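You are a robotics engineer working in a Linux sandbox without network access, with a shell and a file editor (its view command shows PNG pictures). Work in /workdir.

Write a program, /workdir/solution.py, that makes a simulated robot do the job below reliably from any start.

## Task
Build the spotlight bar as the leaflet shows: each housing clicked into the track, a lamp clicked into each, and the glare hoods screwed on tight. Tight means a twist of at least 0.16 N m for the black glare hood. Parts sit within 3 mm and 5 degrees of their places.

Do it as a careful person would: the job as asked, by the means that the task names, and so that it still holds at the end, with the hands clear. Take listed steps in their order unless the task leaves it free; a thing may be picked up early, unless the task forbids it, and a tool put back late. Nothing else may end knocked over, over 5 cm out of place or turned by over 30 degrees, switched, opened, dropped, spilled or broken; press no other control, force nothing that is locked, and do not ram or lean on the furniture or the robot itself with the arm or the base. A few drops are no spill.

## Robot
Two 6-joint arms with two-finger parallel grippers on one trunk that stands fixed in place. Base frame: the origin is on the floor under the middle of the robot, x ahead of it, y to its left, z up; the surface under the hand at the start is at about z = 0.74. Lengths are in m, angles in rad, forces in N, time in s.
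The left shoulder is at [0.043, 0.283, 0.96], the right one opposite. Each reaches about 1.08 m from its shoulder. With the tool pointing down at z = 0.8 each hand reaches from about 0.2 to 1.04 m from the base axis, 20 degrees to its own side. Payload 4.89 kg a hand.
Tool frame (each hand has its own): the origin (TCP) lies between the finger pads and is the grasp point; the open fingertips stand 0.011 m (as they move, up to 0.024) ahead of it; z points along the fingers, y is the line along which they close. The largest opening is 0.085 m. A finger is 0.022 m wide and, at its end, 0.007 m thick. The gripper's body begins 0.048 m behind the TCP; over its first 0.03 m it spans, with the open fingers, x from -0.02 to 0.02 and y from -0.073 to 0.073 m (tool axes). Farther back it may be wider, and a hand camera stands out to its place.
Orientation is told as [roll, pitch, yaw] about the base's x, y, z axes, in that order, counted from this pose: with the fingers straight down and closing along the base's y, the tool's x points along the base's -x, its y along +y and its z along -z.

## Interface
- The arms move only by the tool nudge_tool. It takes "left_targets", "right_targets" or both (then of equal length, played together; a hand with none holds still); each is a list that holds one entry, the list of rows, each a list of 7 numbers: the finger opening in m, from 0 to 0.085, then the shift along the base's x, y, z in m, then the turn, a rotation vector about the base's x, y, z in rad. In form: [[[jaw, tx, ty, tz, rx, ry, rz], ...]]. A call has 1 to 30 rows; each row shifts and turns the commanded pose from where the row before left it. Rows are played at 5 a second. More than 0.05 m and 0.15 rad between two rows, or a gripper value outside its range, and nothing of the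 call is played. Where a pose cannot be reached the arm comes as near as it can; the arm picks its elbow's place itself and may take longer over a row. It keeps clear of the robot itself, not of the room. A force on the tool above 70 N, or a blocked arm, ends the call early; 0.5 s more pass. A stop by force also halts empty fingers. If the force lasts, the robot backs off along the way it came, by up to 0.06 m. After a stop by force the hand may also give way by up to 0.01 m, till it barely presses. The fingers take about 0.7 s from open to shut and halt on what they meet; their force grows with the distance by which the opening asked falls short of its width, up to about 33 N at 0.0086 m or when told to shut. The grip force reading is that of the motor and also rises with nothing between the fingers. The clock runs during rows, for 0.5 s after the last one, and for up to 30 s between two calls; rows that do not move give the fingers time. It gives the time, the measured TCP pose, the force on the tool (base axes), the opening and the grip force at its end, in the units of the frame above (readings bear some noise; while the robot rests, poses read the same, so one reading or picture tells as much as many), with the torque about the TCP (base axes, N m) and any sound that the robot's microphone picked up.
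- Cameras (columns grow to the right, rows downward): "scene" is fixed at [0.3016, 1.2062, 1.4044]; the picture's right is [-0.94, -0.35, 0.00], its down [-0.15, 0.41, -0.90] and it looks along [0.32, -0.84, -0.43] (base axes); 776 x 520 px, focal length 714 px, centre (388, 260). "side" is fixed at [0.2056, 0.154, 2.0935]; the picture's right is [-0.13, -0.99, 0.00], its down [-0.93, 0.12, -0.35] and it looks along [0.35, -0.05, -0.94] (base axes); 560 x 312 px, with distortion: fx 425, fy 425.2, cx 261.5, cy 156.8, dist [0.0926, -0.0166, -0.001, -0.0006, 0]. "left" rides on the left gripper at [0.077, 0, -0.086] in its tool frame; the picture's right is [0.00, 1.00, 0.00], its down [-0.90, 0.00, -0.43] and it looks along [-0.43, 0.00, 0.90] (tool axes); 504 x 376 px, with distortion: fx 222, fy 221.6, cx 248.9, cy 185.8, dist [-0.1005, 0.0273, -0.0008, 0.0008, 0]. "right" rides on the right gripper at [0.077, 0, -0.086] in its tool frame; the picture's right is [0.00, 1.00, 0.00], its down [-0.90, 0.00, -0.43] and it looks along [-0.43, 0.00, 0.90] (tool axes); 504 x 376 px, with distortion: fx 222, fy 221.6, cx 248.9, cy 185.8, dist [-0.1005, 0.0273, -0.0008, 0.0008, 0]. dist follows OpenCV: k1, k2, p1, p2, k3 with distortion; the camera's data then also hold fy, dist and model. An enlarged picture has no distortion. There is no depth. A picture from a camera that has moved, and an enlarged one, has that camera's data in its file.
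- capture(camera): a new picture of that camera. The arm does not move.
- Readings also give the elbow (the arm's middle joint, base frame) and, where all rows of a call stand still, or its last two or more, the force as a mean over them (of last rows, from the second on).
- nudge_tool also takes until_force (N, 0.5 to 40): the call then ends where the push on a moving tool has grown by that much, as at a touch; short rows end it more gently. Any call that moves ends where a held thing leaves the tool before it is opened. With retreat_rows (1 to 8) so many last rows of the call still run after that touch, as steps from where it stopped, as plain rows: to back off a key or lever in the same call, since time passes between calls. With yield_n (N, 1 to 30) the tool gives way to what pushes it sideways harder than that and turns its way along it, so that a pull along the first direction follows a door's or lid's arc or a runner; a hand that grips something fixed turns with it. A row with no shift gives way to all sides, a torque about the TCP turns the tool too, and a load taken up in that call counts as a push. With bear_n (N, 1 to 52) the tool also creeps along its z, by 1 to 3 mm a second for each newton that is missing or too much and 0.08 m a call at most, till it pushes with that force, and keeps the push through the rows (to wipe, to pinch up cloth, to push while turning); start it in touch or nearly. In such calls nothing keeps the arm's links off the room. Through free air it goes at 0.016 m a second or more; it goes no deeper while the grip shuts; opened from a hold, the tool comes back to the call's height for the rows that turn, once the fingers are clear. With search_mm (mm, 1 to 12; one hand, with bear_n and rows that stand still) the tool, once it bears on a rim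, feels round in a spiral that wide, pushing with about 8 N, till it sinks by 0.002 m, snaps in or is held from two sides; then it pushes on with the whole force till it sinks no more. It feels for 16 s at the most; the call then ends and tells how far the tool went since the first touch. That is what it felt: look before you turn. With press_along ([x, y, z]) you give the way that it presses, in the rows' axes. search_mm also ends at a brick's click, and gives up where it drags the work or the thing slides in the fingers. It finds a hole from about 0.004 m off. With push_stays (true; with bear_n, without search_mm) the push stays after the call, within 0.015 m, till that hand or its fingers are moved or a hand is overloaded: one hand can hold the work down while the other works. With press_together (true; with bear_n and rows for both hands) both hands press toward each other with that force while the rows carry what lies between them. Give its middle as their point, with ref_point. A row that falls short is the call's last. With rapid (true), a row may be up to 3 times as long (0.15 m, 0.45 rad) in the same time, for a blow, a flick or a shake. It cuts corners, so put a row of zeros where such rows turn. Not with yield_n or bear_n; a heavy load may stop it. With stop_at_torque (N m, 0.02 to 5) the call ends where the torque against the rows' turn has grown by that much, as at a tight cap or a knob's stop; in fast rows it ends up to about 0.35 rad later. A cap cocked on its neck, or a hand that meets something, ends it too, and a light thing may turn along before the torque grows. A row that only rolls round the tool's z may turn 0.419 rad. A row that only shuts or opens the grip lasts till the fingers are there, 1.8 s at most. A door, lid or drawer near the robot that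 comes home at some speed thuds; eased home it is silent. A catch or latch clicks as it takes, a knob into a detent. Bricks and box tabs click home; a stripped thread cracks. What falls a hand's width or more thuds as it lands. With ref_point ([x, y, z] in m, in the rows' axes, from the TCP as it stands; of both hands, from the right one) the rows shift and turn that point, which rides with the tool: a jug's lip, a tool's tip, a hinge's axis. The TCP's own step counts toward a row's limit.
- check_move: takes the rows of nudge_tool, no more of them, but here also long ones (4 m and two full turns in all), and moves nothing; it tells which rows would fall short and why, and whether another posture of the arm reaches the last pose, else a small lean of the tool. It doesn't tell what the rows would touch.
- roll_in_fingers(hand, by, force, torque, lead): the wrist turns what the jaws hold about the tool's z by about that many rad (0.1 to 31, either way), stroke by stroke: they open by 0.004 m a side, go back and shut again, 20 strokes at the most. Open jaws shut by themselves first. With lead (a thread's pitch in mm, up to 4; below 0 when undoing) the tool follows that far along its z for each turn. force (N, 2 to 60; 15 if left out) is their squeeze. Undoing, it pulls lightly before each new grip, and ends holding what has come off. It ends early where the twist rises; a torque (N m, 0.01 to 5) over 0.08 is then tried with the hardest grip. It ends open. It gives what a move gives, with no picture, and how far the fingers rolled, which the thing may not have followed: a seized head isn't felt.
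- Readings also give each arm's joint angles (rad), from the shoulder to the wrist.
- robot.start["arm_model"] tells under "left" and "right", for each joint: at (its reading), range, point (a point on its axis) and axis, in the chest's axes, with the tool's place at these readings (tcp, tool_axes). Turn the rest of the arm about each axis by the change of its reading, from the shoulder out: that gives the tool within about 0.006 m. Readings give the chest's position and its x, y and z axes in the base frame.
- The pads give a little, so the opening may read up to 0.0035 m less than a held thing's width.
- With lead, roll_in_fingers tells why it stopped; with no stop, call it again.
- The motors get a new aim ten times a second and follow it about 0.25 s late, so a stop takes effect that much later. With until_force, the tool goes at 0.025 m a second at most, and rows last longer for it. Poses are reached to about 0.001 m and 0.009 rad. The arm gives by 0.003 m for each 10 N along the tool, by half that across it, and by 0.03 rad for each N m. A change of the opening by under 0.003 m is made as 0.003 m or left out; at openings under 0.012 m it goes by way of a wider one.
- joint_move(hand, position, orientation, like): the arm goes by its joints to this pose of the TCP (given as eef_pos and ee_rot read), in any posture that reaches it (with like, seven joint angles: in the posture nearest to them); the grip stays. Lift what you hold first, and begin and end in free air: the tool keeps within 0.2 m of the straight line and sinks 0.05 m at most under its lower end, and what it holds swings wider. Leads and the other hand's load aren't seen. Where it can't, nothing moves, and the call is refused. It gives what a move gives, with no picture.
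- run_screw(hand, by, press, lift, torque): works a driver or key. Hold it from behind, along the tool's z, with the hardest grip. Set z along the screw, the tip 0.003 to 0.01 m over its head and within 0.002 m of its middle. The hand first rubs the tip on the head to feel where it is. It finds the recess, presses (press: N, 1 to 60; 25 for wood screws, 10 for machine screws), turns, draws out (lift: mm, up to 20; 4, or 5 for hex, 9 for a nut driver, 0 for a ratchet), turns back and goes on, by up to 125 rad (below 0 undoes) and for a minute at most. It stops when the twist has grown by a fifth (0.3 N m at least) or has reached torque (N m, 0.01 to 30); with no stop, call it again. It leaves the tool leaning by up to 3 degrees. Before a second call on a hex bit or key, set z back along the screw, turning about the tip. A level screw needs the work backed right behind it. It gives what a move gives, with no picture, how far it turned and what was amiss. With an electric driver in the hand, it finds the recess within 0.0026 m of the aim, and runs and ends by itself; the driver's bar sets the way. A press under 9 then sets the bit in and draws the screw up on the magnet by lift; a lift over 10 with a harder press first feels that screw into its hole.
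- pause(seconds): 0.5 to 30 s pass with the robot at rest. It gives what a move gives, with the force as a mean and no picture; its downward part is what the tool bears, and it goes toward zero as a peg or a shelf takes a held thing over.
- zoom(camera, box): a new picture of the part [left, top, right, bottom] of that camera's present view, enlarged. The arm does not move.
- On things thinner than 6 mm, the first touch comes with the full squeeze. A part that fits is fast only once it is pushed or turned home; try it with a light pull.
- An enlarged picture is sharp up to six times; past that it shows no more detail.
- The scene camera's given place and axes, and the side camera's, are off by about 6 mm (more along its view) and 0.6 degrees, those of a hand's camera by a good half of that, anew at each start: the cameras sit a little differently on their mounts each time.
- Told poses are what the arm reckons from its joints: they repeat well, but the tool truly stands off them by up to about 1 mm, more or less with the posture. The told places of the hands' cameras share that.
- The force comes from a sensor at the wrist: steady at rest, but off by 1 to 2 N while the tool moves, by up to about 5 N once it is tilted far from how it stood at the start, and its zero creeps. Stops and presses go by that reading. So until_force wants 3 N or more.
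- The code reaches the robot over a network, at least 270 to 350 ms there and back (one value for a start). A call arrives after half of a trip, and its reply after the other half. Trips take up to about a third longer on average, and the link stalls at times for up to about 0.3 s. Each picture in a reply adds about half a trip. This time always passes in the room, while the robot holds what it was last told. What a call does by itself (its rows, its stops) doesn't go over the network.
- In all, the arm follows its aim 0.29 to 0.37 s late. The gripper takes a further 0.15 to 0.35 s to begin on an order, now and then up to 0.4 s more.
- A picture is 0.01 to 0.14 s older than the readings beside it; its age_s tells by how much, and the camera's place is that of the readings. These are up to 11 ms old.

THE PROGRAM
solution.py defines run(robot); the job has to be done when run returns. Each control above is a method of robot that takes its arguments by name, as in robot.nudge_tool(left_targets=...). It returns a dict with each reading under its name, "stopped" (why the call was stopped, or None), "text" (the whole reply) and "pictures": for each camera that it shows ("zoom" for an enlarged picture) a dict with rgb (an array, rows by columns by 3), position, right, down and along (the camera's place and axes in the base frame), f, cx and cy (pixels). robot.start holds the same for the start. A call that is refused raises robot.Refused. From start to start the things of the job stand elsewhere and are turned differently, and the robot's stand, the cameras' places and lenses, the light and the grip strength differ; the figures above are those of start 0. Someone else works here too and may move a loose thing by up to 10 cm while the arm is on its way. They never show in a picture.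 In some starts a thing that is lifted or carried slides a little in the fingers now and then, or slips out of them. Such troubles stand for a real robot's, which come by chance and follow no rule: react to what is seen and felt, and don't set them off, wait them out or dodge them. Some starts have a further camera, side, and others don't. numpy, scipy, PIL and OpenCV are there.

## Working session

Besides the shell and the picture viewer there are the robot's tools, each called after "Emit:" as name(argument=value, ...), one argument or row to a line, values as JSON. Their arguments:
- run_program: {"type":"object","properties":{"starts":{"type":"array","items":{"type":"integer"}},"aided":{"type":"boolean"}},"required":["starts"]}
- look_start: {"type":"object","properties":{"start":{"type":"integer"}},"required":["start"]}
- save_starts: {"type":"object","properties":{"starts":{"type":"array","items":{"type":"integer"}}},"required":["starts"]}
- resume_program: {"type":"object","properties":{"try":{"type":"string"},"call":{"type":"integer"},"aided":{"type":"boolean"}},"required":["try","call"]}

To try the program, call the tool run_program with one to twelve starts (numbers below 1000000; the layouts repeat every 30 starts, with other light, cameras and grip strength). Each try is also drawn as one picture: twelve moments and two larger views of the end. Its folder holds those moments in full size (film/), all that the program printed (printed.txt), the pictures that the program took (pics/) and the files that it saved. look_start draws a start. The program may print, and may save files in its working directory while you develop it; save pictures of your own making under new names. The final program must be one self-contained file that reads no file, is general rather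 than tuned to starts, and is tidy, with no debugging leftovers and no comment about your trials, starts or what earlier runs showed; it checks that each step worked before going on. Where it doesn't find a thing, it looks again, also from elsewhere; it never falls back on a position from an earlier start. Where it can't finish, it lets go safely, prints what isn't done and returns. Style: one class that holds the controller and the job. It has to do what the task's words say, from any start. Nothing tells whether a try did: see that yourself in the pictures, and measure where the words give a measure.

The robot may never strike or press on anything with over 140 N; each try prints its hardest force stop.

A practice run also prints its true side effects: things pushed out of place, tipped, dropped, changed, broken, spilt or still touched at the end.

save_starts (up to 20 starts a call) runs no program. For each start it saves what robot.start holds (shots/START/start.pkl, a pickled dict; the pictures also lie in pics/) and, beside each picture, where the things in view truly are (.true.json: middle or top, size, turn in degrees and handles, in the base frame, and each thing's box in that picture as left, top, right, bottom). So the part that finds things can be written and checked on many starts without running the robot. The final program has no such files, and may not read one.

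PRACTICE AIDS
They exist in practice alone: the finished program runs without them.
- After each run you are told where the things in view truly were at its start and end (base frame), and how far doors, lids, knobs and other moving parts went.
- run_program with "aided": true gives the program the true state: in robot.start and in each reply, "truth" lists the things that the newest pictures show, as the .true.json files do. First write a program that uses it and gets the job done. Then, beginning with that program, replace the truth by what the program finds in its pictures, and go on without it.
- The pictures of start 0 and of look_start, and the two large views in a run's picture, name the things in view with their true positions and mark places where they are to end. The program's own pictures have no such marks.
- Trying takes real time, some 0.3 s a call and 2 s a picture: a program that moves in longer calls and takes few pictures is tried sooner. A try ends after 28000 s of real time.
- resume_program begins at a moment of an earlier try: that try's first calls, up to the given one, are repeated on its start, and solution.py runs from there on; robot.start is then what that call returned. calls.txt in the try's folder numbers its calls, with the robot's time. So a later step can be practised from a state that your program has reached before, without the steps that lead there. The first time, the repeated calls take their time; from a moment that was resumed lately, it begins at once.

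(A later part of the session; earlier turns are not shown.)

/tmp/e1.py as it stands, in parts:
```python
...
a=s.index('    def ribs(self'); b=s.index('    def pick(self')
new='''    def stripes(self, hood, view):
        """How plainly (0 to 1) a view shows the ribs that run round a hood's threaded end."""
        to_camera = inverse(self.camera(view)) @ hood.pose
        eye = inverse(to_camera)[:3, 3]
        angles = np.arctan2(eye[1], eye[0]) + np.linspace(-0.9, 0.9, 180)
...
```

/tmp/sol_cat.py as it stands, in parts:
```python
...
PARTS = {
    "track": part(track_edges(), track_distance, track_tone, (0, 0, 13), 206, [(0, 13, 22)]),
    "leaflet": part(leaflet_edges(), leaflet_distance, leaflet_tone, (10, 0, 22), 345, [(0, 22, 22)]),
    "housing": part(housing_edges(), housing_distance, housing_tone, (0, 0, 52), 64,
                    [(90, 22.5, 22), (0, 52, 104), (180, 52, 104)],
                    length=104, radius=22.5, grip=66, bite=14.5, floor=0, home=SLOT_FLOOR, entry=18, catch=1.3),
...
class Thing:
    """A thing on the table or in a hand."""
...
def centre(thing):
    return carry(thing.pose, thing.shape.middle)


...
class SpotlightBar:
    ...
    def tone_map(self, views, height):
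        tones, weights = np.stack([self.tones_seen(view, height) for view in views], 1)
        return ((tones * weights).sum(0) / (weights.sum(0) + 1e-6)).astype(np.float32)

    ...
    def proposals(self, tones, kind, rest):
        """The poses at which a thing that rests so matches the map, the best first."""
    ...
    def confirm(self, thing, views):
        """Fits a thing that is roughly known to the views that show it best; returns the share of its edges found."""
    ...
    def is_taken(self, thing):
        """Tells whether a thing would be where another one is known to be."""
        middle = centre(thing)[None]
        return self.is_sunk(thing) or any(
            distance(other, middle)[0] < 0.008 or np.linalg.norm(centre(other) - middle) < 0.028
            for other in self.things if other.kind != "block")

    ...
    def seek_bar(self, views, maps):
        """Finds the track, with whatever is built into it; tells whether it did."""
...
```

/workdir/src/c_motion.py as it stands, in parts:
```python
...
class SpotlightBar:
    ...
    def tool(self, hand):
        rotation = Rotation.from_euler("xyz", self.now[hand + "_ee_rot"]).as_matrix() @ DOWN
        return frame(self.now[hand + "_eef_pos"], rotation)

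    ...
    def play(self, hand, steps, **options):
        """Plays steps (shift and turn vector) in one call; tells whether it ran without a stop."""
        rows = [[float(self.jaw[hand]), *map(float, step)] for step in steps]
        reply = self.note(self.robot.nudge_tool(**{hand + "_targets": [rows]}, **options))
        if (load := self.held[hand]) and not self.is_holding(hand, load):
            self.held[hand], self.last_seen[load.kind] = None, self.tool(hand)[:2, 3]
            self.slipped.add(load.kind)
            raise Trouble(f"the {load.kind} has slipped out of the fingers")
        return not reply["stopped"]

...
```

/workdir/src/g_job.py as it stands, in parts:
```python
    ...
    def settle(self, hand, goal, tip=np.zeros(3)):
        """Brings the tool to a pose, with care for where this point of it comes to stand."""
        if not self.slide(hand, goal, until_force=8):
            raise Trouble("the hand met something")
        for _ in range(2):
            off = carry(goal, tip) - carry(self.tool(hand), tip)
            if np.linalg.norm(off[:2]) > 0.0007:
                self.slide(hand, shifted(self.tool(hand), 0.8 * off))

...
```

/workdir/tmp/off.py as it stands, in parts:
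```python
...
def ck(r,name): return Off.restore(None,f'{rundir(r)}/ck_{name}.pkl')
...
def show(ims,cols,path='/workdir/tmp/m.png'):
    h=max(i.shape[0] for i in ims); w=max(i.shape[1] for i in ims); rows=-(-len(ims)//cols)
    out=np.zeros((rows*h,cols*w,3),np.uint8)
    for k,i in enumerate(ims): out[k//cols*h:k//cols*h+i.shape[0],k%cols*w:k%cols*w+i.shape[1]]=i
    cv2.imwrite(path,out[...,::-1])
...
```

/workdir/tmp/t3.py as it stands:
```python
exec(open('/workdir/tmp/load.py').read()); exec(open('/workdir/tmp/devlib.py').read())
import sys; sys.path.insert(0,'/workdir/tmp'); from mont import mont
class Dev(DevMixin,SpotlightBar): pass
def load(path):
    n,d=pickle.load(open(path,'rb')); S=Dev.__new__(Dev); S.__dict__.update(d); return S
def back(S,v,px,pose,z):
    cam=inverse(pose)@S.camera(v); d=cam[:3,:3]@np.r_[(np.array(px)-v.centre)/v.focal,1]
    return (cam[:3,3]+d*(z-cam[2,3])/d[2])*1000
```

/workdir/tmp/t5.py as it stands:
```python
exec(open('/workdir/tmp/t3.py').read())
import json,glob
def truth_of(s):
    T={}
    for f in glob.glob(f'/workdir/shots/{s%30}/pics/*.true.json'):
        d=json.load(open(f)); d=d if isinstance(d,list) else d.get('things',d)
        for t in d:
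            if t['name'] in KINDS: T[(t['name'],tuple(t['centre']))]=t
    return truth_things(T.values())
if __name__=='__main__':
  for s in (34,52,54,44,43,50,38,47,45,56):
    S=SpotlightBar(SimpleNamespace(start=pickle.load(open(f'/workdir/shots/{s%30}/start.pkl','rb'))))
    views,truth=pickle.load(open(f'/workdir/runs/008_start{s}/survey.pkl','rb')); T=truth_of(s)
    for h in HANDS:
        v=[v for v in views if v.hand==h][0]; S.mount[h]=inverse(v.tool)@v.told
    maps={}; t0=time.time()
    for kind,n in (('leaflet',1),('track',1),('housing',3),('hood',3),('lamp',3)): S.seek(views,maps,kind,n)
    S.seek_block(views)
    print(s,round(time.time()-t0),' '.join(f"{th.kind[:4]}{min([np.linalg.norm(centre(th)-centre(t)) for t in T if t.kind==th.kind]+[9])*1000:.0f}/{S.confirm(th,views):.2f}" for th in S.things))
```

View /workdir/tmp/m.png

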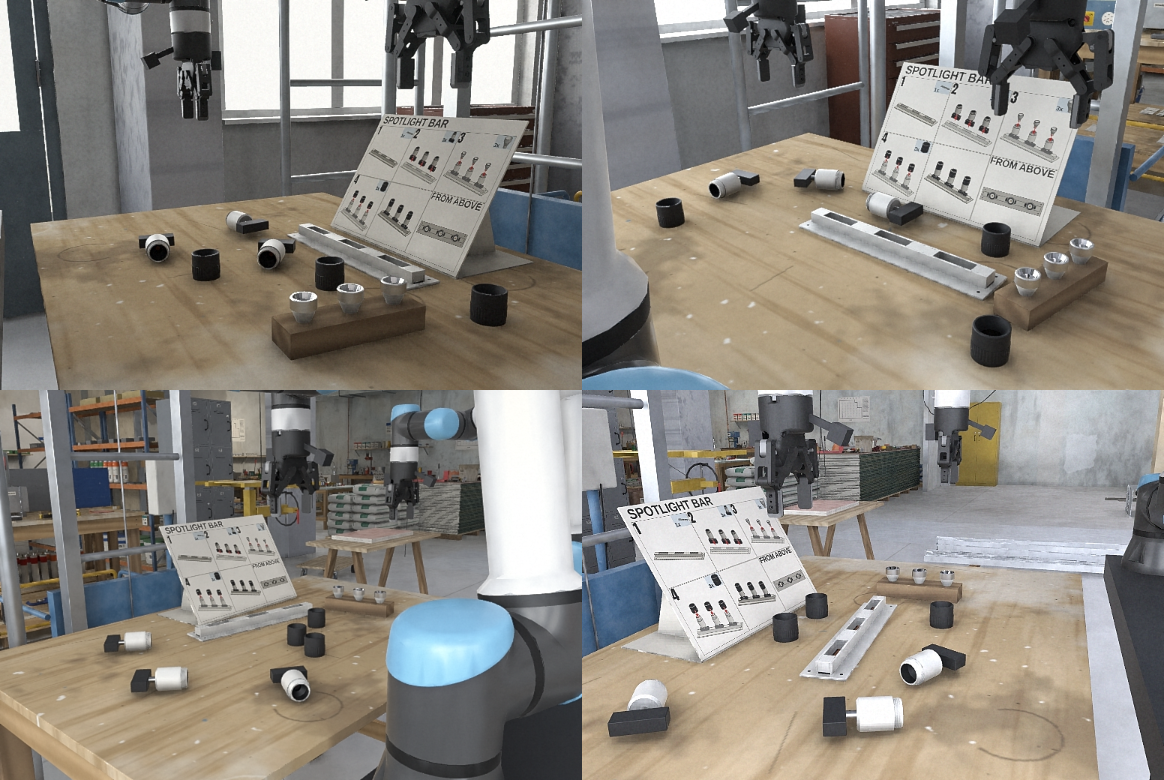

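Emit:
run_program(
  starts=[512,513,514,518,520,534,539,529],
)

```text
start 512: the program ran to its end; ended at 1003 s after 347 calls; force stops 0; side effects: none; picture: runs/031_start512/film.png
truly, at the start (base frame, m): white lighting track middle [0.771, 0.019, 0.753], turned -89.0 degrees; white spot housing middle [0.435, 0.209, 0.762], turned -11.0 degrees; white spot housing middle [0.657, 0.297, 0.762], turned -170.0 degrees; white spot housing middle [0.619, 0.06, 0.762], turned -37.0 degrees; reflector lamp middle [0.506, -0.266, 0.782], turned -93.0 degrees; reflector lamp middle [0.574, -0.27, 0.782], turned -93.0 degrees; reflector lamp middle [0.642, -0.273, 0.782], turned -93.0 degrees; black glare hood middle [0.646, -0.1, 0.762], turned -163.0 degrees; black glare hood middle [0.481, 0.045, 0.762], turned -13.0 degrees; black glare hood middle [0.771, -0.322, 0.762], turned -42.0 degrees; wooden lamp block middle [0.574, -0.27, 0.757], turned -93.0 degrees
truly, at the end (base frame, m): white lighting track middle [0.771, 0.019, 0.753], turned -89.0 degrees; white spot housing middle [0.774, -0.106, 0.8], turned 91.0 degrees; white spot housing middle [0.769, 0.144, 0.8], turned 91.0 degrees; white spot housing middle [0.771, 0.019, 0.8], turned 91.0 degrees; reflector lamp middle [0.771, 0.019, 0.844], turned -62.0 degrees; reflector lamp middle [0.769, 0.144, 0.844], turned -56.0 degrees; reflector lamp middle [0.774, -0.106, 0.844], turned -91.0 degrees; black glare hood middle [0.769, 0.144, 0.863], turned -129.0 degrees; black glare hood middle [0.771, 0.019, 0.863], turned -7.0 degrees; black glare hood middle [0.774, -0.106, 0.863], turned -38.0 degrees
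fast 9 calls 347 real 1345 | FAR placed. | [106] SET DOWN

start 513: the program ran to its end; ended at 1083 s after 390 calls; force stops 0; side effects: none; picture: runs/031_start513/film.png
truly, at the start (base frame, m): white lighting track middle [0.518, -0.156, 0.753], turned 180.0 degrees; white spot housing middle [0.724, 0.121, 0.762], turned 64.0 degrees; white spot housing middle [0.653, 0.299, 0.762], turned 59.0 degrees; white spot housing middle [0.51, 0.189, 0.762], turned -6.0 degrees; reflector lamp middle [0.688, -0.353, 0.782], turned -55.0 degrees; reflector lamp middle [0.743, -0.314, 0.782], turned -55.0 degrees; reflector lamp middle [0.799, -0.275, 0.782], turned -55.0 degrees; black glare hood middle [0.56, -0.044, 0.762], turned 132.0 degrees; black glare hood middle [0.571, -0.4, 0.762], turned -9.0 degrees; black glare hood middle [0.676, -0.027, 0.762], turned 154.0 degrees; wooden lamp block middle [0.743, -0.314, 0.757], turned -55.0 degrees
truly, at the end (base frame, m): white lighting track middle [0.517, -0.156, 0.753], turned 180.0 degrees; white spot housing middle [0.517, -0.156, 0.8], turned 0.0 degrees; white spot housing middle [0.642, -0.157, 0.8], turned 0.0 degrees; white spot housing middle [0.392, -0.156, 0.8], turned 0.0 degrees; reflector lamp middle [0.517, -0.156, 0.844], turned -25.0 degrees; reflector lamp middle [0.642, -0.157, 0.844], turned -55.0 degrees; reflector lamp middle [0.392, -0.156, 0.844], turned -25.0 degrees; black glare hood middle [0.642, -0.157, 0.863], turned 140.0 degrees; black glare hood middle [0.517, -0.156, 0.863], turned 3.0 degrees; black glare hood middle [0.392, -0.156, 0.863], turned 142.0 degrees
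fast 9 calls 390 real 1427 | FAR placed. | [149] SET DOWN

start 514: the program ran to its end; ended at 1068 s after 395 calls; force stops 0; side effects: none; picture: runs/031_start514/film.png
truly, at the start (base frame, m): white lighting track middle [0.68, -0.099, 0.753], turned -88.0 degrees; white spot housing middle [0.432, 0.055, 0.762], turned -167.0 degrees; white spot housing middle [0.807, -0.011, 0.762], turned -180.0 degrees; white spot housing middle [0.498, 0.0, 0.762], turned 138.0 degrees; reflector lamp middle [0.733, -0.42, 0.782], turned -103.0 degrees; reflector lamp middle [0.799, -0.435, 0.782], turned -103.0 degrees; reflector lamp middle [0.865, -0.45, 0.782], turned -103.0 degrees; black glare hood middle [0.526, -0.207, 0.762], turned 118.0 degrees; black glare hood middle [0.789, -0.255, 0.762], turned 154.0 degrees; black glare hood middle [0.8, -0.16, 0.762], turned 166.0 degrees; wooden lamp block middle [0.799, -0.435, 0.757], turned -103.0 degrees; leaflet middle [0.963, -0.077, 0.873], turned -90.0 degrees
truly, at the end (base frame, m): white lighting track middle [0.68, -0.098, 0.753], turned -88.0 degrees; white spot housing middle [0.676, 0.027, 0.8], turned 92.0 degrees; white spot housing middle [0.68, -0.098, 0.8], turned 92.0 degrees; white spot housing middle [0.684, -0.223, 0.8], turned 92.0 degrees; reflector lamp middle [0.676, 0.027, 0.844], turned -71.0 degrees; reflector lamp middle [0.684, -0.223, 0.844], turned -100.0 degrees; reflector lamp middle [0.68, -0.098, 0.844], turned -102.0 degrees; black glare hood middle [0.676, 0.027, 0.863], turned 159.0 degrees; black glare hood middle [0.68, -0.098, 0.863], turned 133.0 degrees; black glare hood middle [0.684, -0.223, 0.863], turned 175.0 degrees
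fast 9 calls 395 real 1483 | FAR placed. | the housing has slipped out of the fingers.

start 518: the program ran to its end; ended at 1057 s after 385 calls; force stops 0; side effects: none; picture: runs/031_start518/film.png
truly, at the start (base frame, m): white lighting track middle [0.659, -0.069, 0.753], turned -89.0 degrees; white spot housing middle [0.785, 0.241, 0.762], turned 28.0 degrees; white spot housing middle [0.644, 0.379, 0.762], turned -81.0 degrees; white spot housing middle [0.761, 0.016, 0.762], turned 180.0 degrees; reflector lamp middle [0.635, -0.328, 0.782], turned -100.0 degrees; reflector lamp middle [0.702, -0.34, 0.782], turned -100.0 degrees; reflector lamp middle [0.769, -0.352, 0.782], turned -100.0 degrees; black glare hood middle [0.471, 0.339, 0.762], turned -58.0 degrees; black glare hood middle [0.772, -0.207, 0.762], turned 110.0 degrees; black glare hood middle [0.524, -0.335, 0.762], turned 116.0 degrees; wooden lamp block middle [0.702, -0.34, 0.757], turned -100.0 degrees; leaflet middle [0.924, -0.053, 0.873], turned -90.0 degrees
truly, at the end (base frame, m): white lighting track middle [0.66, -0.069, 0.753], turned -89.0 degrees; white spot housing middle [0.66, -0.069, 0.8], turned 91.0 degrees; white spot housing middle [0.661, -0.194, 0.8], turned 91.0 degrees; white spot housing middle [0.658, 0.056, 0.8], turned 91.0 degrees; reflector lamp middle [0.658, 0.056, 0.844], turned -70.0 degrees; reflector lamp middle [0.66, -0.069, 0.844], turned -71.0 degrees; reflector lamp middle [0.661, -0.194, 0.844], turned -100.0 degrees; black glare hood middle [0.658, 0.056, 0.863], turned -79.0 degrees; black glare hood middle [0.66, -0.069, 0.863], turned 110.0 degrees; black glare hood middle [0.661, -0.194, 0.863],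 turned 140.0 degrees
fast 9 calls 385 real 1461 | FAR placed. | [154] SET DOWN

start 520: the program ran to its end; ended at 1342 s after 536 calls; force stops 0; side effects: none; picture: runs/031_start520/film.png
truly, at the start (base frame, m): white lighting track middle [0.86, -0.102, 0.753], turned -99.0 degrees; white spot housing middle [0.48, 0.18, 0.762], turned -124.0 degrees; white spot housing middle [0.686, 0.34, 0.762], turned -41.0 degrees; white spot housing middle [0.937, 0.255, 0.762], turned -37.0 degrees; reflector lamp middle [0.652, -0.399, 0.782], turned -80.0 degrees; reflector lamp middle [0.719, -0.387, 0.782], turned -80.0 degrees; reflector lamp middle [0.787, -0.376, 0.782], turned -80.0 degrees; black glare hood middle [0.665, -0.043, 0.762], turned 80.0 degrees; black glare hood middle [0.72, -0.187, 0.762], turned -174.0 degrees; black glare hood middle [0.583, -0.012, 0.762], turned -3.0 degrees; wooden lamp block middle [0.719, -0.387, 0.757], turned -80.0 degrees
truly, at the end (base frame, m): white lighting track middle [0.859, -0.101, 0.753], turned -99.0 degrees; white spot housing middle [0.84, -0.225, 0.8], turned 81.0 degrees; white spot housing middle [0.859, -0.101, 0.8], turned 82.0 degrees; white spot housing middle [0.878, 0.022, 0.8], turned 81.0 degrees; reflector lamp middle [0.878, 0.022, 0.844], turned -59.0 degrees; reflector lamp middle [0.859, -0.101, 0.844], turned -59.0 degrees; reflector lamp middle [0.84, -0.225, 0.844], turned -89.0 degrees; black glare hood middle [0.84, -0.225, 0.863], turned 57.0 degrees; black glare hood middle [0.878, 0.022, 0.863], turned -131.0 degrees; black glare hood middle [0.859, -0.101, 0.863], turned -10.0 degrees
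fast 9 calls 536 real 1912 | FAR placed. | the housing isn't where it was. | [212] SET DOWN

start 534: the program ran to its end; ended at 1034 s after 367 calls; force stops 0; side effects: none; picture: runs/031_start534/film.png
truly, at the start (base frame, m): white lighting track middle [0.683, -0.092, 0.753], turned -179.0 degrees; white spot housing middle [0.715, 0.068, 0.762], turned 137.0 degrees; white spot housing middle [0.732, 0.22, 0.762], turned 31.0 degrees; white spot housing middle [0.794, 0.032, 0.762], turned 56.0 degrees; reflector lamp middle [0.627, -0.402, 0.782], turned -110.0 degrees; reflector lamp middle [0.691, -0.425, 0.782], turned -110.0 degrees; reflector lamp middle [0.755, -0.448, 0.782], turned -110.0 degrees; black glare hood middle [0.544, 0.051, 0.762], turned 111.0 degrees; black glare hood middle [0.425, -0.248, 0.762], turned 134.0 degrees; black glare hood middle [0.582, -0.284, 0.762], turned 49.0 degrees; wooden lamp block middle [0.691, -0.425, 0.757], turned -110.0 degrees
truly, at the end (base frame, m): white lighting track middle [0.683, -0.091, 0.753], turned -179.0 degrees; white spot housing middle [0.683, -0.091, 0.8], turned 1.0 degrees; white spot housing middle [0.808, -0.088, 0.8], turned -179.0 degrees; white spot housing middle [0.558, -0.094, 0.8], turned 1.0 degrees; reflector lamp middle [0.558, -0.094, 0.844], turned -70.0 degrees; reflector lamp middle [0.808, -0.088, 0.844], turned -108.0 degrees; reflector lamp middle [0.683, -0.091, 0.844], turned -79.0 degrees; black glare hood middle [0.683, -0.091, 0.863], turned 117.0 degrees; black glare hood middle [0.558, -0.094, 0.863], turned 158.0 degrees; black glare hood middle [0.808, -0.088, 0.863], turned 67.0 degrees
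fast 9 calls 367 real 1365 | FAR placed. | [74] SET DOWN | [117] SET DOWN | the housing has slipped out of the fingers.

start 539: the program ran to its end; ended at 1059 s after 370 calls; force stops 0; side effects: none; picture: runs/031_start539/film.png
truly, at the start (base frame, m): white lighting track middle [0.672, -0.051, 0.753], turned -88.0 degrees; white spot housing middle [0.374, 0.121, 0.762], turned -36.0 degrees; white spot housing middle [0.539, 0.321, 0.762], turned -17.0 degrees; white spot housing middle [0.774, -0.06, 0.762], turned -175.0 degrees; reflector lamp middle [0.684, -0.36, 0.782], turned -85.0 degrees; reflector lamp middle [0.752, -0.353, 0.782], turned -85.0 degrees; reflector lamp middle [0.82, -0.347, 0.782], turned -85.0 degrees; black glare hood middle [0.551, 0.182, 0.762], turned -11.0 degrees; black glare hood middle [0.545, 0.011, 0.762], turned -56.0 degrees; black glare hood middle [0.729, -0.441, 0.762], turned 178.0 degrees; wooden lamp block middle [0.752, -0.353, 0.757], turned -85.0 degrees; leaflet middle [0.945, -0.062, 0.873], turned -87.0 degrees
truly, at the end (base frame, m): white lighting track middle [0.671, -0.051, 0.753], turned -88.0 degrees; white spot housing middle [0.675, -0.176, 0.8], turned 92.0 degrees; white spot housing middle [0.666, 0.074, 0.8], turned 92.0 degrees; white spot housing middle [0.671, -0.051, 0.8], turned 92.0 degrees; reflector lamp middle [0.671, -0.051, 0.844], turned -52.0 degrees; reflector lamp middle [0.675, -0.176, 0.844], turned -83.0 degrees; reflector lamp middle [0.666, 0.074, 0.844], turned -52.0 degrees; black glare hood middle [0.671, -0.051, 0.863], turned -31.0 degrees; black glare hood middle [0.666, 0.074, 0.863], turned -40.0 degrees; black glare hood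 middle [0.675, -0.176, 0.863], turned -111.0 degrees
fast 9 calls 370 real 1394 | FAR placed.

start 529: the program ran to its end; ended at 1194 s after 410 calls; force stops 0; side effects: none; picture: runs/031_start529/film.png
truly, at the start (base frame, m): white lighting track middle [0.681, -0.052, 0.753], turned -89.0 degrees; white spot housing middle [0.82, 0.038, 0.762], turned 168.0 degrees; white spot housing middle [0.854, 0.352, 0.762], turned -40.0 degrees; white spot housing middle [0.831, 0.18, 0.762], turned -148.0 degrees; reflector lamp middle [0.657, -0.377, 0.782], turned -77.0 degrees; reflector lamp middle [0.724, -0.362, 0.782], turned -77.0 degrees; reflector lamp middle [0.79, -0.347, 0.782], turned -77.0 degrees; black glare hood middle [0.613, 0.244, 0.762], turned 77.0 degrees; black glare hood middle [0.568, 0.145, 0.762], turned -127.0 degrees; black glare hood middle [0.499, -0.07, 0.762], turned 155.0 degrees; wooden lamp block middle [0.724, -0.362, 0.757], turned -77.0 degrees; leaflet middle [1.016, -0.007, 0.873], turned -90.0 degrees
truly, at the end (base frame, m): white lighting track middle [0.681, -0.052, 0.753], turned -89.0 degrees; white spot housing middle [0.68, 0.073, 0.8], turned -89.0 degrees; white spot housing middle [0.683, -0.177, 0.8], turned 91.0 degrees; white spot housing middle [0.681, -0.052, 0.8], turned 91.0 degrees; reflector lamp middle [0.681, -0.052, 0.844], turned -47.0 degrees; reflector lamp middle [0.683, -0.177, 0.844], turned -76.0 degrees; reflector lamp middle [0.68, 0.073, 0.844], turned -46.0 degrees; black glare hood middle [0.681, -0.052, 0.863], turned 74.0 degrees; black glare hood middle [0.68, 0.073, 0.863], turned -117.0 degrees; black glare hood middle [0.683, -0.177, 0.863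], turned 149.0 degrees
fast 9 calls 410 real 1688 | the housing has slipped out of the fingers. | the fingers met something on their way to the housing. | the housing has slipped out of the fingers. | the housing has slipped out of the fingers. | [176] SET DOWN
```

```bash
cd /workdir && for s in 512 513 514 518 520 534 539; do echo == $s; grep -E "FAR|stock|PICK housing|sight housing|SET|since|load housing" runs/031_start$s/log.txt | sed -n '3,40p' | sed -E 's/stock (True|False).*/stock \1/' | grep -v "sight" | cut -c1-110 | tr '\n' ';' | cut -c1-900; echo; done; echo; grep -v "roll\|bar \|lamp  *\[\|left [0-9]" runs/031_start529/log.txt | cut -c1-230 | head -70
```

```text
== 512
[39] FAR [0.9945 0.3903 0.7624] [0.8045 0.5938 0.0095];[39] PICK housing left 1.57 [0.4349 0.1957 0.7772] 0.063;Looking again, since FAR placed.;[67] stock True;[67] PICK housing left 0.79 [0.6528 0.3156 0.767 ] 0.063;[76] load housing [-0.2  0.3  0. ] [ 0.001  0.001 -0.004] [0.97];[84] PICK housing left 0.79 [0.6078 0.0447 0.7675] 0.063;[92] load housing [-0.1  0.7 -0.4] [0.002 0.    0.011] [0.99];[99] PICK housing left -2.0 [1.0077 0.3926 0.7693] 0.063;[106] SET DOWN;[110] PICK housing right 0.79 [0.5872 0.151  0.7676] 0.063;[119] load housing [ 0.2  0.6 -0.1] [ 0.002 -0.     0.009] [1.0];

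== 513
[39] FAR [1.0079 0.357  0.7624] [ 0.3023  0.9531 -0.0143];[39] PICK housing left 1.57 [0.6665 0.2929 0.7768] 0.063;Looking again, since FAR placed.;[67] stock False;[109] stock True;[109] PICK housing left 0.79 [0.5082 0.1693 0.7675] 0.063;[118] load housing [ 0.1  0.6 -0. ] [0.004 0.    0.01 ] [1.0];[125] PICK housing left 0.95 [0.7406 0.1132 0.7686] 0.063;[134] load housing [ 0.1  0.2 -0.1] [0.004 0.001 0.017] [1.0];[141] PICK housing left 1.57 [1.0127 0.3712 0.7769] 0.063;[149] SET DOWN;[153] PICK housing left 0.79 [0.7398 0.1509 0.7671] 0.063;[161] load housing [ 0.3  0.1 -0.3] [ 0.    -0.001 -0.   ] [0.99];

== 514
[39] FAR [1.025  0.3202 0.7627] [-0.5605  0.8276  0.031 ];[39] PICK housing left 1.57 [0.8037 0.0028 0.7779] 0.063;Looking again, since FAR placed.;[68] stock False;[110] stock True;[110] PICK housing right 0.79 [0.4275 0.0735 0.7673] 0.063;Looking again, since the housing has slipped out of the fingers.;[135] stock True;[135] PICK housing left 0.79 [0.4349 0.0821 0.7679] 0.063;[144] load housing [ 0.4  1.1 -0.5] [ 0.003  0.001 -0.069] [0.96];[152] PICK housing right 0.79 [0.5136 0.0123 0.7682] 0.063;[161] load housing [-0.1 -0.2 -0.2] [ 0.001  0.    -0.002] [0.97];[168] PICK housing left 0.79 [1.024  0.3416 0.7678] 0.063;[178] load housing [ 0.1  0.2 -0.3] [ 0.001  0.    -0.008] [1.0];

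== 518
[39] FAR [1.0101 0.2908 0.7625] [-0.4416 -0.8972 -0.002 ];[39] PICK housing left 1.57 [0.79   0.2281 0.7781] 0.063;Looking again, since FAR placed.;[69] stock False;[111] stock True;[111] PICK housing left 0.79 [0.7616 0.0354 0.7674] 0.063;[122] load housing [ 0.2  0.6 -0.1] [ 0.001 -0.001  0.002] [1.0];[129] PICK housing right 0.79 [0.6249 0.3763 0.7677] 0.063;[140] load housing [0.1 0.2 0. ] [ 0.001  0.    -0.001] [0.99];[147] PICK housing left 1.57 [1.0115 0.2756 0.7782] 0.063;[154] SET DOWN;[158] PICK housing left 0.79 [0.8107 0.2448 0.7686] 0.063;[166] load housing [ 0.1 -0.2 -0.1] [ 0.     0.    -0.005] [1.0];

== 520
[38] FAR [1.0203 0.4853 0.7626] [ 0.3216 -0.9468 -0.0158];[38] PICK housing left 1.57 [0.4692 0.1902 0.7776] 0.063;Looking again, since FAR placed.;[68] stock False;[110] stock True;[110] PICK housing left 0.79 [0.9249 0.239  0.7676] 0.063;[119] load housing [-0.3  0.3 -0.1] [ 0.001  0.003 -0.006] [0.97];[127] PICK housing left 0.79 [0.6732 0.3245 0.7681] 0.063;[135] load housing [-0.2  1.  -0.2] [0.004 0.001 0.002] [0.96];[143] PICK housing left 1.57 [1.0251 0.4731 0.7776] 0.063;Looking again, since the housing isn't where it was.;[163] stock False;[205] stock True;[205] PICK housing left 1.57 [1.0535 0.3933 0.7792] 0.063;[212] SET DOWN;[216] PICK housing right 0.79 [0.6976 0.0824 0.7679] 0.063;[225] load housing [-0.4 -0.   0. ] [0.001 0.001 0.004] [1.0];

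== 534
[39] FAR [0.9862 0.3512 0.7624] [0.8915 0.453  0.0064];[39] PICK housing left 1.57 [0.7414 0.2098 0.7775] 0.063;Looking again, since FAR placed.;[67] stock True;[67] PICK housing left 1.57 [0.8065 0.0242 0.7701] 0.063;[74] SET DOWN;[78] PICK housing left 0.79 [0.6192 0.1799 0.7679] 0.063;[86] load housing [-0.   0.1 -0.3] [ 0.001  0.    -0.01 ] [0.88, 0.88, 0.88, 0.88, 0.82, 0.82, 0.84, 0.89, 0.9;[93] PICK housing left 0.79 [0.7278 0.0825 0.7679] 0.063;[102] load housing [ 0.  -0.1 -0.4] [-0.001  0.001  0.007] [0.92];[110] PICK housing left -2.0 [1.0002 0.3519 0.7694] 0.063;[117] SET DOWN;Looking again, since the housing has slipped out of the fingers.;[136] stock True;[136] PICK housing left 0.79 [0.8992 0.2697 0.7682] 0.063;[145] load housing [-0.   0.1 -0.3] [0.001 0.    0.001] [1.0];

== 539
[39] FAR [0.9977 0.4809 0.7624] [-0.5716 -0.8198  0.0347];[39] PICK housing left 1.57 [0.363  0.1115 0.7775] 0.063;Looking again, since FAR placed.;[67] stock False;[109] stock True;[109] PICK housing left 0.79 [0.533  0.3033 0.7679] 0.063;[119] load housing [ 0.6  0.3 -0.2] [ 0.001 -0.002 -0.002] [1.0];[126] PICK housing left 0.79 [ 0.7727 -0.0409  0.7676] 0.063;[134] load housing [ 0.2  0.6 -0.1] [ 0.002  0.002 -0.013] [1.0];[141] PICK housing left 0.79 [0.9955 0.4606 0.7675] 0.063;[151] load housing [-0.1  0.8  0.1] [0.002 0.001 0.018] [1.0];


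[18] stock True table 0.74 trac[0.685, -0.054, 0.753] leaf[0.93, -0.01, 0.762] hous[0.854, 0.349, 0.763] hous[0.821, 0.034, 0.763] hous[0.831, 0.177, 0.763] hood[0.568, 0.141, 0.762] hood[0.614, 0.24, 0.762] hood[0.5, -0.076, 0.76
[28] calibrate right True 0.7403170959717232
[39] calibrate left True 0.7403145174650048
[39] stock True table 0.7403 trac[0.681, -0.051, 0.753] leaf[0.929, -0.007, 0.762] hous[0.854, 0.352, 0.762] hous[0.821, 0.038, 0.763] hous[0.831, 0.18, 0.763] hood[0.569, 0.144, 0.762] hood[0.614, 0.243, 0.762] hood[0.499, -0.07,
[39] FAR [1.0161 0.3584 0.7626] [-0.8135  0.5811 -0.0238]
[42] sight housing [0.97] [0.8205 0.0382 0.7628] 89
[42] sight housing [0.99] [0.8205 0.0382 0.7629] 88
[47] RECOVER
Looking again, since the housing has slipped out of the fingers.
[64] fallen housing [0.7313 0.0612 0.7655] tilt 77 False False 0.92 any
[64] stock True table 0.7403 trac[0.681, -0.051, 0.753] leaf[0.929, -0.007, 0.762] hous[0.854, 0.352, 0.762] hous[0.831, 0.18, 0.763] hood[0.568, 0.144, 0.762] hood[0.614, 0.243, 0.762] hood[0.5, -0.071, 0.762] lamp[0.723, -0.362,
[67] sight housing [0.99] [0.8312 0.1804 0.7626] 90
[67] sight housing [0.99] [0.8312 0.1804 0.7627] 90
[67] sight housing [0.9] [0.7321 0.0621 0.7653] 77
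[69] RECOVER
Looking again, since the fingers met something on their way to the housing.
[87] fallen housing [0.8053 0.2267 0.7647] tilt 74 False False 0.89 any
[87] stock True table 0.7403 trac[0.681, -0.052, 0.753] leaf[0.929, -0.007, 0.762] hous[0.854, 0.352, 0.762] hood[0.568, 0.145, 0.762] hood[0.613, 0.243, 0.762] hood[0.5, -0.071, 0.762] lamp[0.724, -0.361, 0.782] lamp[0.79, -0.346
[90] sight housing [0.99] [0.8058 0.2271 0.7647] 74
[90] sight housing [0.89] [0.7325 0.062  0.7652] 77
[90] sight housing [0.99] [0.8058 0.2271 0.7648] 74
[96] load housing [ 0.3  0.  -0.5] [-0.002 -0.001 -0.007] [1.0]
[101] press True 1 [ 1.7  2.9 26.4]
[105] sight housing [0.99] [0.8534 0.3519 0.7625] 89
[105] sight housing [0.99] [0.8534 0.3519 0.7626] 89
[110] RECOVER
Looking again, since the housing has slipped out of the fingers.
[127] fallen housing [0.8638 0.2717 0.7647] tilt 73 False False 0.95 any
[127] stock True table 0.7403 trac[0.681, -0.051, 0.753] leaf[0.929, -0.007, 0.762] hood[0.569, 0.145, 0.762] hood[0.614, 0.243, 0.762] hood[0.499, -0.071, 0.762] lamp[0.724, -0.362, 0.782] lamp[0.79, -0.347, 0.782] lamp[0.658, -0
[130] sight housing [0.84] [0.8639 0.2715 0.7646] 73
[130] sight housing [0.84] [0.8639 0.2715 0.7644] 73
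[134] RECOVER
Looking again, since the housing has slipped out of the fingers.
[152] fallen housing [0.8591 0.2602 0.7628] tilt 90 False False 0.94 any
[152] stock True table 0.7403 trac[0.681, -0.051, 0.753] leaf[0.929, -0.008, 0.762] hood[0.568, 0.145, 0.762] hood[0.614, 0.244, 0.762] hood[0.499, -0.07, 0.762] lamp[0.724, -0.362, 0.782] lamp[0.79, -0.346, 0.782] lamp[0.657, -0.
[155] sight housing [1.0] [0.8585 0.2605 0.7628] 89
[155] sight housing [1.0] [0.8585 0.2605 0.7628] 89
[161] load housing [-0.3  0.6  0.3] [0.002 0.002 0.   ] [0.97]
[168] press True 1 [-0.9  4.  25.7]
[172] sight housing [0.83] [0.7338 0.0621 0.7649] 80
[172] sight housing [0.86] [0.7338 0.0622 0.7647] 80
[176] SET DOWN
[182] sight housing [0.96] [0.4753 0.0553 0.7629] 89
[182] sight hood [0.75, 0.87] [0.5683 0.1453 0.7602] 6
[182] sight housing [0.96] [0.4753 0.0553 0.7629] 89
[189] load housing [-0.4  0.3 -0.4] [ 0.001  0.    -0.002] [1.0]
[194] press True 1 [ 1.5  1.3 26.8]
[196] PICK lamp right 0.0 [ 0.7899 -0.3464  0.8168] 0.053
[210] press True 1 [-6.2 -3.1 27.6]
[212] PICK lamp right 0.0 [ 0.7237 -0.3614  0.8169] 0.053
[225] left -1.0 [-0.7  0.9  1.2]
[226] press True 1 [-7.2 -1.2 28. ]
[228] PICK lamp right 0.0 [ 0.6574 -0.3764  0.8169] 0.053
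[244] press True 1 [-7.  -2.3 27.1]
[249] sight hood [0.94] [0.6138 0.2432 0.7621] 0
[249] sight hood [0.82] [0.5678 0.1424 0.7603] 5
[249] sight hood [0.95] [0.6138 0.2433 0.7621] 0
[256] load hood [0.2 0.2 1.1] [ 0.002  0.002 -0.   ] [0.91, 0.89, 0.91, 0.32, 0.81, 0.77, 0.48, 0.65, 0.5, 0.37, 0.53, 0.53, 0.44, 0.14, 0.14, 0.27]
[263] TIGHTEN 1
[301] PICK hood right 0.0 [0.5679 0.1409 0.776 ] 0.067
[303] sight hood [0.56, 1.0] [0.5674 0.1454 0.7618] 0
[303] sight hood [1.0] [0.5675 0.1454 0.7618] 0
[309] load hood [0.3 0.  1.5] [-0.003  0.     0.007] [0.92]
[315] TIGHTEN 0
[353] PICK hood right 0.0 [ 0.499  -0.0701  0.7779] 0.067
[355] sight hood [0.94] [ 0.4995 -0.0698  0.7621] 0
[355] sight hood [0.93] [ 0.4995 -0.0697  0.762 ] 0
[361] load hood [0.3 0.2 0.9] [-0.002  0.001  0.   ] [0.92]
[367] TIGHTEN 2
```

```bash
cd /workdir && for d in runs/02[4-9]_start* runs/03*_start*; do [ -f $d/log.txt ] && echo $(( ${d##*start} % 30 )) ${d##*/} $(grep -o "leaf\[[^]]*\]" $d/log.txt | sed 's/, 0.76[0-9]*//; s/leaf//; s/ //g' | uniq | head -6); done | sort -n | cut -c1-140
```

```text
0 027_start420 [0.897,0.166] [0.902,0.161]
0 029_start450 [0.909,0.157] [0.901,0.161]
1 027_start421 [0.899,-0.106] [0.898,-0.105]
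1 029_start451 [0.894,-0.105] [0.899,-0.106]
2 027_start422 [0.864,0.028] [0.862,0.031]
2 029_start452 [0.862,0.028] [0.863,0.031]
2 031_start512 [0.862,0.03] [0.863,0.03]
3 027_start423 [0.879,-0.085] [0.877,-0.088]
3 029_start453 [0.873,-0.086] [0.877,-0.089]
3 031_start513 [0.875,-0.089] [0.877,-0.089] [0.878,-0.089]
4 025_start334 [0.878,-0.076] [0.876,-0.077] [0.877,-0.077] [0.877,-0.078] [0.876,-0.077]
4 027_start424 [0.875,-0.074] [0.876,-0.076]
4 029_start454 [0.88,-0.074] [0.876,-0.077]
4 031_start514 [0.877,-0.076] [0.876,-0.078] [0.876,-0.077] [0.876,-0.078]
5 027_start425 [0.874,-0.028] [0.872,-0.026]
5 029_start455 [0.874,-0.023] [0.872,-0.026]
6 027_start426 [0.898,-0.037] [0.895,-0.033] [0.895,-0.032]
6 030_start486 [0.902,-0.039] [0.895,-0.034] [0.895,-0.033] [0.895,-0.034] [0.895,-0.033] [0.895,-0.034]
7 027_start427 [0.984,0.041] [0.982,0.042] [0.977,0.044] [0.978,0.045]
8 025_start338 [0.836,-0.053] [0.837,-0.052] [0.838,-0.052] [0.837,-0.052] [0.838,-0.053] [0.838,-0.052]
8 027_start428 [0.835,-0.046] [0.837,-0.053]
8 030_start488 [0.842,-0.056] [0.837,-0.052]
8 031_start518 [0.84,-0.053] [0.837,-0.052] [0.837,-0.053] [0.837,-0.052]
9 027_start429 [0.873,-0.012] [0.874,-0.01]
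10 027_start430 [0.976,-0.184] [0.973,-0.185]
10 030_start490 [0.975,-0.19] [0.973,-0.186] [0.973,-0.187]
10 031_start520 [0.978,-0.178] [0.974,-0.184] [0.974,-0.185] [0.974,-0.184] [0.974,-0.185]
11 025_start341 [0.89,0.125] [0.892,0.122] [0.892,0.123] [0.892,0.122]
11 027_start431 [0.89,0.125] [0.892,0.123]
12 026_start372 [0.956,-0.036] [0.959,-0.038] [0.958,-0.039] [0.959,-0.039]
12 028_start432 [0.954,-0.036] [0.957,-0.038]
12 030_start492 [0.963,-0.039] [0.959,-0.038] [0.96,-0.037] [0.96,-0.038] [0.959,-0.038]
13 025_start343 [0.922,0.127] [0.922,0.126]
13 028_start433 [0.922,0.131] [0.922,0.125]
14 028_start434 [0.918,-0.052] [0.921,-0.053]
15 025_start345 [0.921,-0.045] [0.919,-0.041] [0.92,-0.041] [0.921,-0.044] [0.919,-0.041] [0.921,-0.044]
15 026_start375 [0.917,-0.045] [0.918,-0.042] [0.919,-0.043] [0.918,-0.043]
15 028_start435 [0.925,-0.042] [0.92,-0.044]
15 030_start495 [0.924,-0.038] [0.919,-0.041] [0.918,-0.041] [0.92,-0.041] [0.92,-0.042]
16 028_start436 [0.892,0.048] [0.893,0.046]
17 025_start347 [0.871,-0.033] [0.871,-0.032] [0.873,-0.027] [0.872,-0.027] [0.872,-0.026] [0.872,-0.027]
17 028_start437 [0.875,-0.022] [0.873,-0.026] [0.874,-0.027]
17 030_start497 [0.872,-0.024] [0.872,-0.025] [0.872,-0.026] [0.872,-0.025]
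18 026_start378 [0.896,0.082] [0.897,0.079] [0.898,0.076] [0.897,0.076] [0.898,0.075]
18 028_start438 [0.901,0.075] [0.897,0.076] [0.897,0.077] [0.898,0.076]
19 025_start349 [0.927,-0.003] [0.929,-0.007] [0.931,-0.007] [0.931,-0.006] [0.93,-0.007]
19 028_start439 [1.114,-0.038] [1.115,-0.042]
19 030_start499 [0.928,-0.004] [0.929,-0.006] [0.93,-0.007] [0.93,-0.006] [0.929,-0.006]
19 031_start529 [0.93,-0.01] [0.929,-0.007] [0.929,-0.008]
20 028_start440 [0.871,-0.078] [0.873,-0.076]
20 030_start500 [0.876,-0.079] [0.872,-0.075] [0.872,-0.076] [0.871,-0.076] [0.872,-0.076] [0.872,-0.075]
21 026_start381 [0.923,0.125] [0.923,0.124]
21 028_start441 [0.918,0.123] [0.923,0.124]
22 025_start352 [0.865,-0.028] [0.865,-0.026] [0.866,-0.026] [0.865,-0.025] [0.865,-0.026]
22 028_start442 [0.868,-0.03] [0.867,-0.027] [0.866,-0.027]
22 030_start502 [0.867,-0.025] [0.865,-0.026] [0.865,-0.025] [0.865,-0.026]
23 026_start383 [0.969,0.075] [0.972,0.075] [0.973,0.074] [0.972,0.074] [0.973,0.074]
23 028_start443 [0.975,0.077] [0.972,0.075]
24 029_start444 [0.923,-0.122] [0.923,-0.124]
24 030_start504 [0.92,-0.118] [0.923,-0.124]
24 031_start534 [0.927,-0.131] [0.924,-0.125] [0.925,-0.125] [0.924,-0.125]
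25 026_start385 [0.972,-0.023] [0.972,-0.025] [0.972,-0.024] [0.973,-0.024] [0.972,-0.024] [0.973,-0.024]
25 029_start445 [0.965,-0.03] [0.97,-0.025]
26 029_start446 [0.951,0.039] [0.953,0.032]
26 030_start506 [0.952,0.031] [0.954,0.034] [0.957,0.034] [0.956,0.034] [0.955,0.034] [0.956,0.033]
27 026_start387 [0.875,-0.02] [0.872,-0.025] [0.873,-0.025] [0.872,-0.026]
27 029_start447 [0.874,-0.021] [0.873,-0.025] [0.872,-0.025]
28 029_start448 [0.846,0.091] [0.85,0.087]
28 030_start508 [0.846,0.088] [0.85,0.088] [0.85,0.087]
29 026_start389 [0.853,-0.062] [0.858,-0.067] [0.858,-0.068]
29 029_start449 [0.857,-0.066] [0.858,-0.067]
29 031_start539 [0.855,-0.069] [0.859,-0.068]
```

```bash
cd /workdir && grep -E "PICK housing" runs/031_start529/log.txt; awk '$1>=43&&$1<=48 || $1>=65&&$1<=70|| $1>=106&&$1<=111 || $1>=131&&$1<=135' runs/031_start529/tap.txt | sed 's/nudge_tool //; s/until_force/uf/' | cut -c1-330
```

```text
[39] PICK housing left 1.57 [0.8215 0.0524 0.7778] 0.063
[64] PICK housing left 0.79 [0.8208 0.197  0.7665] 0.063
[87] PICK housing left 0.79 [0.7962 0.241  0.775 ] 0.063
[103] PICK housing left 0.79 [0.8416 0.3371 0.7676] 0.063
[127] PICK housing left 0.62 [0.8603 0.2541 0.7745] 0.063
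[152] PICK housing left 0.62 [0.8552 0.2406 0.7669] 0.063
[170] PICK housing left 1.57 [0.7317 0.0759 0.7789] 0.063
[180] PICK housing left 0.79 [0.4875 0.0406 0.768 ] 0.063
43 t=126.0 left {'uf': 8, 'rows': (4, 0.063, [-0.0003, -0.0001, -0.0201, 0.0518, -0.0144, 0.0048])} -> p[0.8212, 0.0521, 0.8273] r[-0.356, -0.026, 1.355] F[1.6, -0.3, 1.1] T[0.03, 0.26, 0.01] w0.0633 g0.1 stop=None []
44 t=130.0 left {'uf': 5, 'rows': (15, 0.063, [0.0, 0.0, -0.0495, 0.0, 0.0, 0.0])} -> p[0.8212, 0.052, 0.7785] r[-0.356, -0.026, 1.355] F[1.4, 0.3, 0.0] T[-0.03, 0.16, -0.01] w0.0633 g0.2 stop=None []
45 t=131.7 left {'rows': (1, 0.034, [0.0, 0.0, 0.0, 0.0, 0.0, 0.0])} -> p[0.8213, 0.052, 0.7786] r[-0.356, -0.026, 1.355] F[1.6, 0.2, 0.3] T[-0.01, 0.17, 0.0] w0.0451 g33.0 stop=None []
46 t=133.9 left {'rows': (6, 0.034, [0.0, 0.0, 0.07, 0.0, 0.0, 0.0])} -> p[0.8209, 0.0524, 0.848] r[-0.356, -0.026, 1.355] F[1.8, -0.1, -1.4] T[0.03, 0.22, -0.02] w0.0451 g32.6 stop=None []
47 t=136.1 left {'rows': (20, 0.034, [0.1822, 0.3122, -0.0002, -0.0163, 0.0012, 1.1674])} -> p[0.8292, 0.0692, 0.9602] r[-0.347, -0.021, 1.417] F[1.7, -0.5, 0.2] T[0.05, 0.21, 0.0] w0.0343 g0.1 stop=stopped in row 5 (left hand): the held thing left the tool; the commanded pose is now the measured one ['heard: thud', 'stopped in 
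48 t=140.3 left {'rows': (16, 0.034, [-0.3292, 0.3308, 0.1201, 0.2753, 0.3225, -1.3851])} -> p[0.5002, 0.3994, 1.0807] r[-0.002, 0.0, 0.0] F[0.9, -0.2, 0.4] T[0.05, 0.11, 0.03] w0.0343 g0.0 stop=None []
65 t=202.4 right {'rows': (14, 0.085, [-0.3805, -0.16, -0.0008, -0.002, 0.0, 0.0])} -> p[0.4004, -0.5593, 1.0794] r[0.002, -0.002, 0.0] F[-0.6, 1.0, 0.7] T[-0.13, -0.07, -0.01] w0.0851 g0.1 stop=None []
66 t=208.4 left {'rows': (25, 0.063, [0.42, -0.3619, -0.2434, -1.1665, 0.2904, 1.863])} -> p[0.8205, 0.198, 0.8364] r[-0.01, 0.853, 2.1] F[1.5, 1.4, 0.1] T[-0.14, 0.12, -0.18] w0.0633 g0.0 stop=None []
67 capture left
68 t=211.2 left {'uf': 8, 'rows': (3, 0.063, [0.0006, -0.0013, -0.0187, 0.0505, 0.0384, 0.0182])} -> p[0.821, 0.197, 0.8177] r[0.0, 0.792, 2.128] F[2.5, 0.2, -0.1] T[-0.05, 0.21, -0.22] w0.0633 g0.0 stop=None []
69 t=214.4 left {'uf': 5, 'rows': (15, 0.063, [0.0, 0.0, -0.05, 0.0, 0.0, 0.0])} -> p[0.821, 0.1968, 0.7833] r[0.0, 0.792, 2.128] F[1.9, 1.0, 1.0] T[-0.04, 0.22, -0.22] w0.0633 g0.0 stop=stopped in row 12 (left hand): the force on the tool changed by as much as was asked; the commanded pose now lies on the row's line, as far alo
70 t=216.6 left {'rows': (6, 0.063, [0.0, 0.0, 0.07, 0.0, 0.0, 0.0])} -> p[0.8212, 0.1968, 0.8536] r[0.0, 0.792, 2.128] F[1.6, 1.5, -0.7] T[-0.25, 0.09, -0.22] w0.0633 g0.0 stop=None []
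106 t=331.6 left {'uf': 8, 'rows': (3, 0.063, [-0.0004, 0.0009, -0.0196, -0.0064, 0.0101, -0.0029])} -> p[0.8407, 0.3373, 0.8175] r[0.004, 0.775, -2.269] F[2.1, -1.9, 0.5] T[0.17, 0.22, 0.25] w0.0633 g0.0 stop=None []
107 t=335.5 left {'uf': 5, 'rows': (15, 0.063, [0.0, 0.0, -0.0495, 0.0, 0.0, 0.0])} -> p[0.8405, 0.3374, 0.7684] r[0.004, 0.775, -2.269] F[2.0, -1.0, 0.7] T[0.06, 0.23, 0.2] w0.0633 g0.0 stop=None []
108 t=337.3 left {'rows': (1, 0.034, [0.0, 0.0, 0.0, 0.0, 0.0, 0.0])} -> p[0.8404, 0.3374, 0.7685] r[0.004, 0.775, -2.269] F[2.1, -1.4, 0.8] T[0.1, 0.23, 0.24] w0.0448 g32.9 stop=None []
109 t=339.4 left {'rows': (6, 0.034, [0.0, 0.0, 0.07, 0.0, 0.0, 0.0])} -> p[0.8409, 0.3374, 0.8386] r[0.003, 0.773, -2.269] F[2.3, -1.8, -1.3] T[0.16, 0.24, 0.25] w0.0448 g32.4 stop=None []
110 t=342.5 left {'rows': (29, 0.034, [-0.1642, -0.5146, 0.0692, -1.8888, -0.8986, 1.4558])} -> p[0.7916, 0.184, 0.9601] r[0.63, 0.407, -1.452] F[3.4, -0.3, -0.5] T[0.04, 0.32, 0.21] w0.0339 g0.1 stop=stopped in row 11 (left hand): the held thing left the tool; the commanded pose is now the measured one ['heard: thud', 'stopped 
111 t=346.7 left {'rows': (16, 0.034, [-0.2916, 0.216, 0.1202, -0.8788, 0.277, 1.4477])} -> p[0.5001, 0.3993, 1.0803] r[0.002, 0.0, 0.003] F[0.7, 0.1, 0.4] T[0.02, 0.12, 0.01] w0.0339 g0.1 stop=None []
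131 t=414.8 left {'uf': 8, 'rows': (3, 0.063, [-0.0001, -0.0002, -0.0196, -0.0054, 0.0011, 0.0022])} -> p[0.8608, 0.254, 0.8245] r[-0.007, 0.653, -1.772] F[1.4, -1.5, 0.3] T[0.14, 0.18, 0.13] w0.0633 g0.0 stop=None []
132 t=418.8 left {'uf': 5, 'rows': (15, 0.063, [0.0, 0.0, -0.05, 0.0, 0.0, 0.0])} -> p[0.8603, 0.2542, 0.7754] r[-0.007, 0.653, -1.772] F[1.4, -1.3, 0.4] T[0.1, 0.16, 0.12] w0.0633 g0.2 stop=None []
133 t=420.6 left {'rows': (1, 0.034, [0.0, 0.0, 0.0, 0.0, 0.0, 0.0])} -> p[0.8603, 0.2542, 0.7756] r[-0.007, 0.653, -1.772] F[1.3, -1.2, 0.4] T[0.13, 0.15, 0.11] w0.0448 g32.7 stop=None []
134 t=422.2 left {'rows': (6, 0.034, [0.0, 0.0, 0.07, 0.0, 0.0, 0.0])} -> p[0.8603, 0.2541, 0.8439] r[-0.005, 0.651, -1.771] F[1.0, -1.7, -0.1] T[0.22, 0.1, 0.08] w0.0339 g0.0 stop=stopped in row 5 (left hand): the held thing left the tool; the commanded pose is now the measured one ['stopped in row 5 (left hand): the held thing
135 t=424.3 left {'rows': (6, 0.034, [0.0, 0.0, 0.07, 0.0, 0.0, 0.0])} -> p[0.86, 0.2542, 0.914] r[-0.005, 0.653, -1.771] F[0.5, -1.5, -0.2] T[0.19, 0.06, 0.06] w0.0339 g0.2 stop=None []
```

```bash
cd /workdir && cat tmp/fl.py; cat > tmp/l1.py <<'E'
exec(open('/workdir/tmp/t5.py').read().split("if __name__")[0]); exec(open('/workdir/tmp/fl.py').read())
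S=ck(439,'s18'); views=S.views
maps=functools.cache(lambda h:S.tone_map(views,h))
S.seek_bar(views,maps)
rest,h=PARTS['leaflet'].rests[0]
for p in S.proposals(maps(h),'leaflet',rest)[:8]:
    t=Thing('leaflet',p); a=centre(t).round(3); S.shares=[]; sh=S.confirm(t,views); print(a,centre(t).round(3),round(sh,2),S.shares,S.is_taken(t))
m=maps(h); cv2.imwrite('/workdir/tmp/a.png',cv2.resize(((m[::-1,::-1]+1)*127).clip(0,255).astype(np.uint8),None,fx=2,fy=2))
show([v.image for v in views if v.tool[0,3]>0.7]+[cv2.resize(cv2.imread('/workdir/tmp/a.png'),(504,376))],3)
E
python3 tmp/l1.py
```

```text
exec(open('/workdir/tmp/off.py').read())
def end_truth(S):
    T={}
    for L in S.truths:
        for t in L:
            if t['name'] in KINDS: T[(t['name'],tuple(np.round(t['centre'],2)))]=t
    return list(T.values())
def tilt(p): return round(float(np.degrees(np.arccos(np.clip(p[2,2],-1,1)))))
def cmp(T,th):
    L=[t for t in T if KINDS[t['name']]==th.kind]
    if not L: return f'{np.round(centre(th),3)} tilt {tilt(th.pose)}'
    t=min(L,key=lambda t:np.linalg.norm(np.array(t['centre'])-centre(th)))
    return f"d={np.round((centre(th)-t['centre'])*1000).astype(int).tolist()} tilt {tilt(th.pose)}/{t['tilt']}"
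[ 0.921 -0.006  0.762] [ 0.93  -0.006  0.762] 0.9 [] False
[0.336 0.66  0.762] [0.336 0.66  0.762] 0.14 [] False
[ 0.336 -0.597  0.762] [ 0.336 -0.597  0.762] 0.11 [] False
[ 0.336 -0.516  0.762] [ 0.336 -0.516  0.762] 0.0 [] False
[ 0.336 -0.492  0.762] [ 0.336 -0.492  0.762] 0.0 [] False
[ 0.66  -0.051  0.762] [ 0.66  -0.051  0.762] 0.52 [] False
[ 0.615 -0.63   0.762] [ 0.615 -0.63   0.762] 0.08 [] False
[ 0.705 -0.048  0.762] [ 0.705 -0.048  0.762] 0.27 [] True
```

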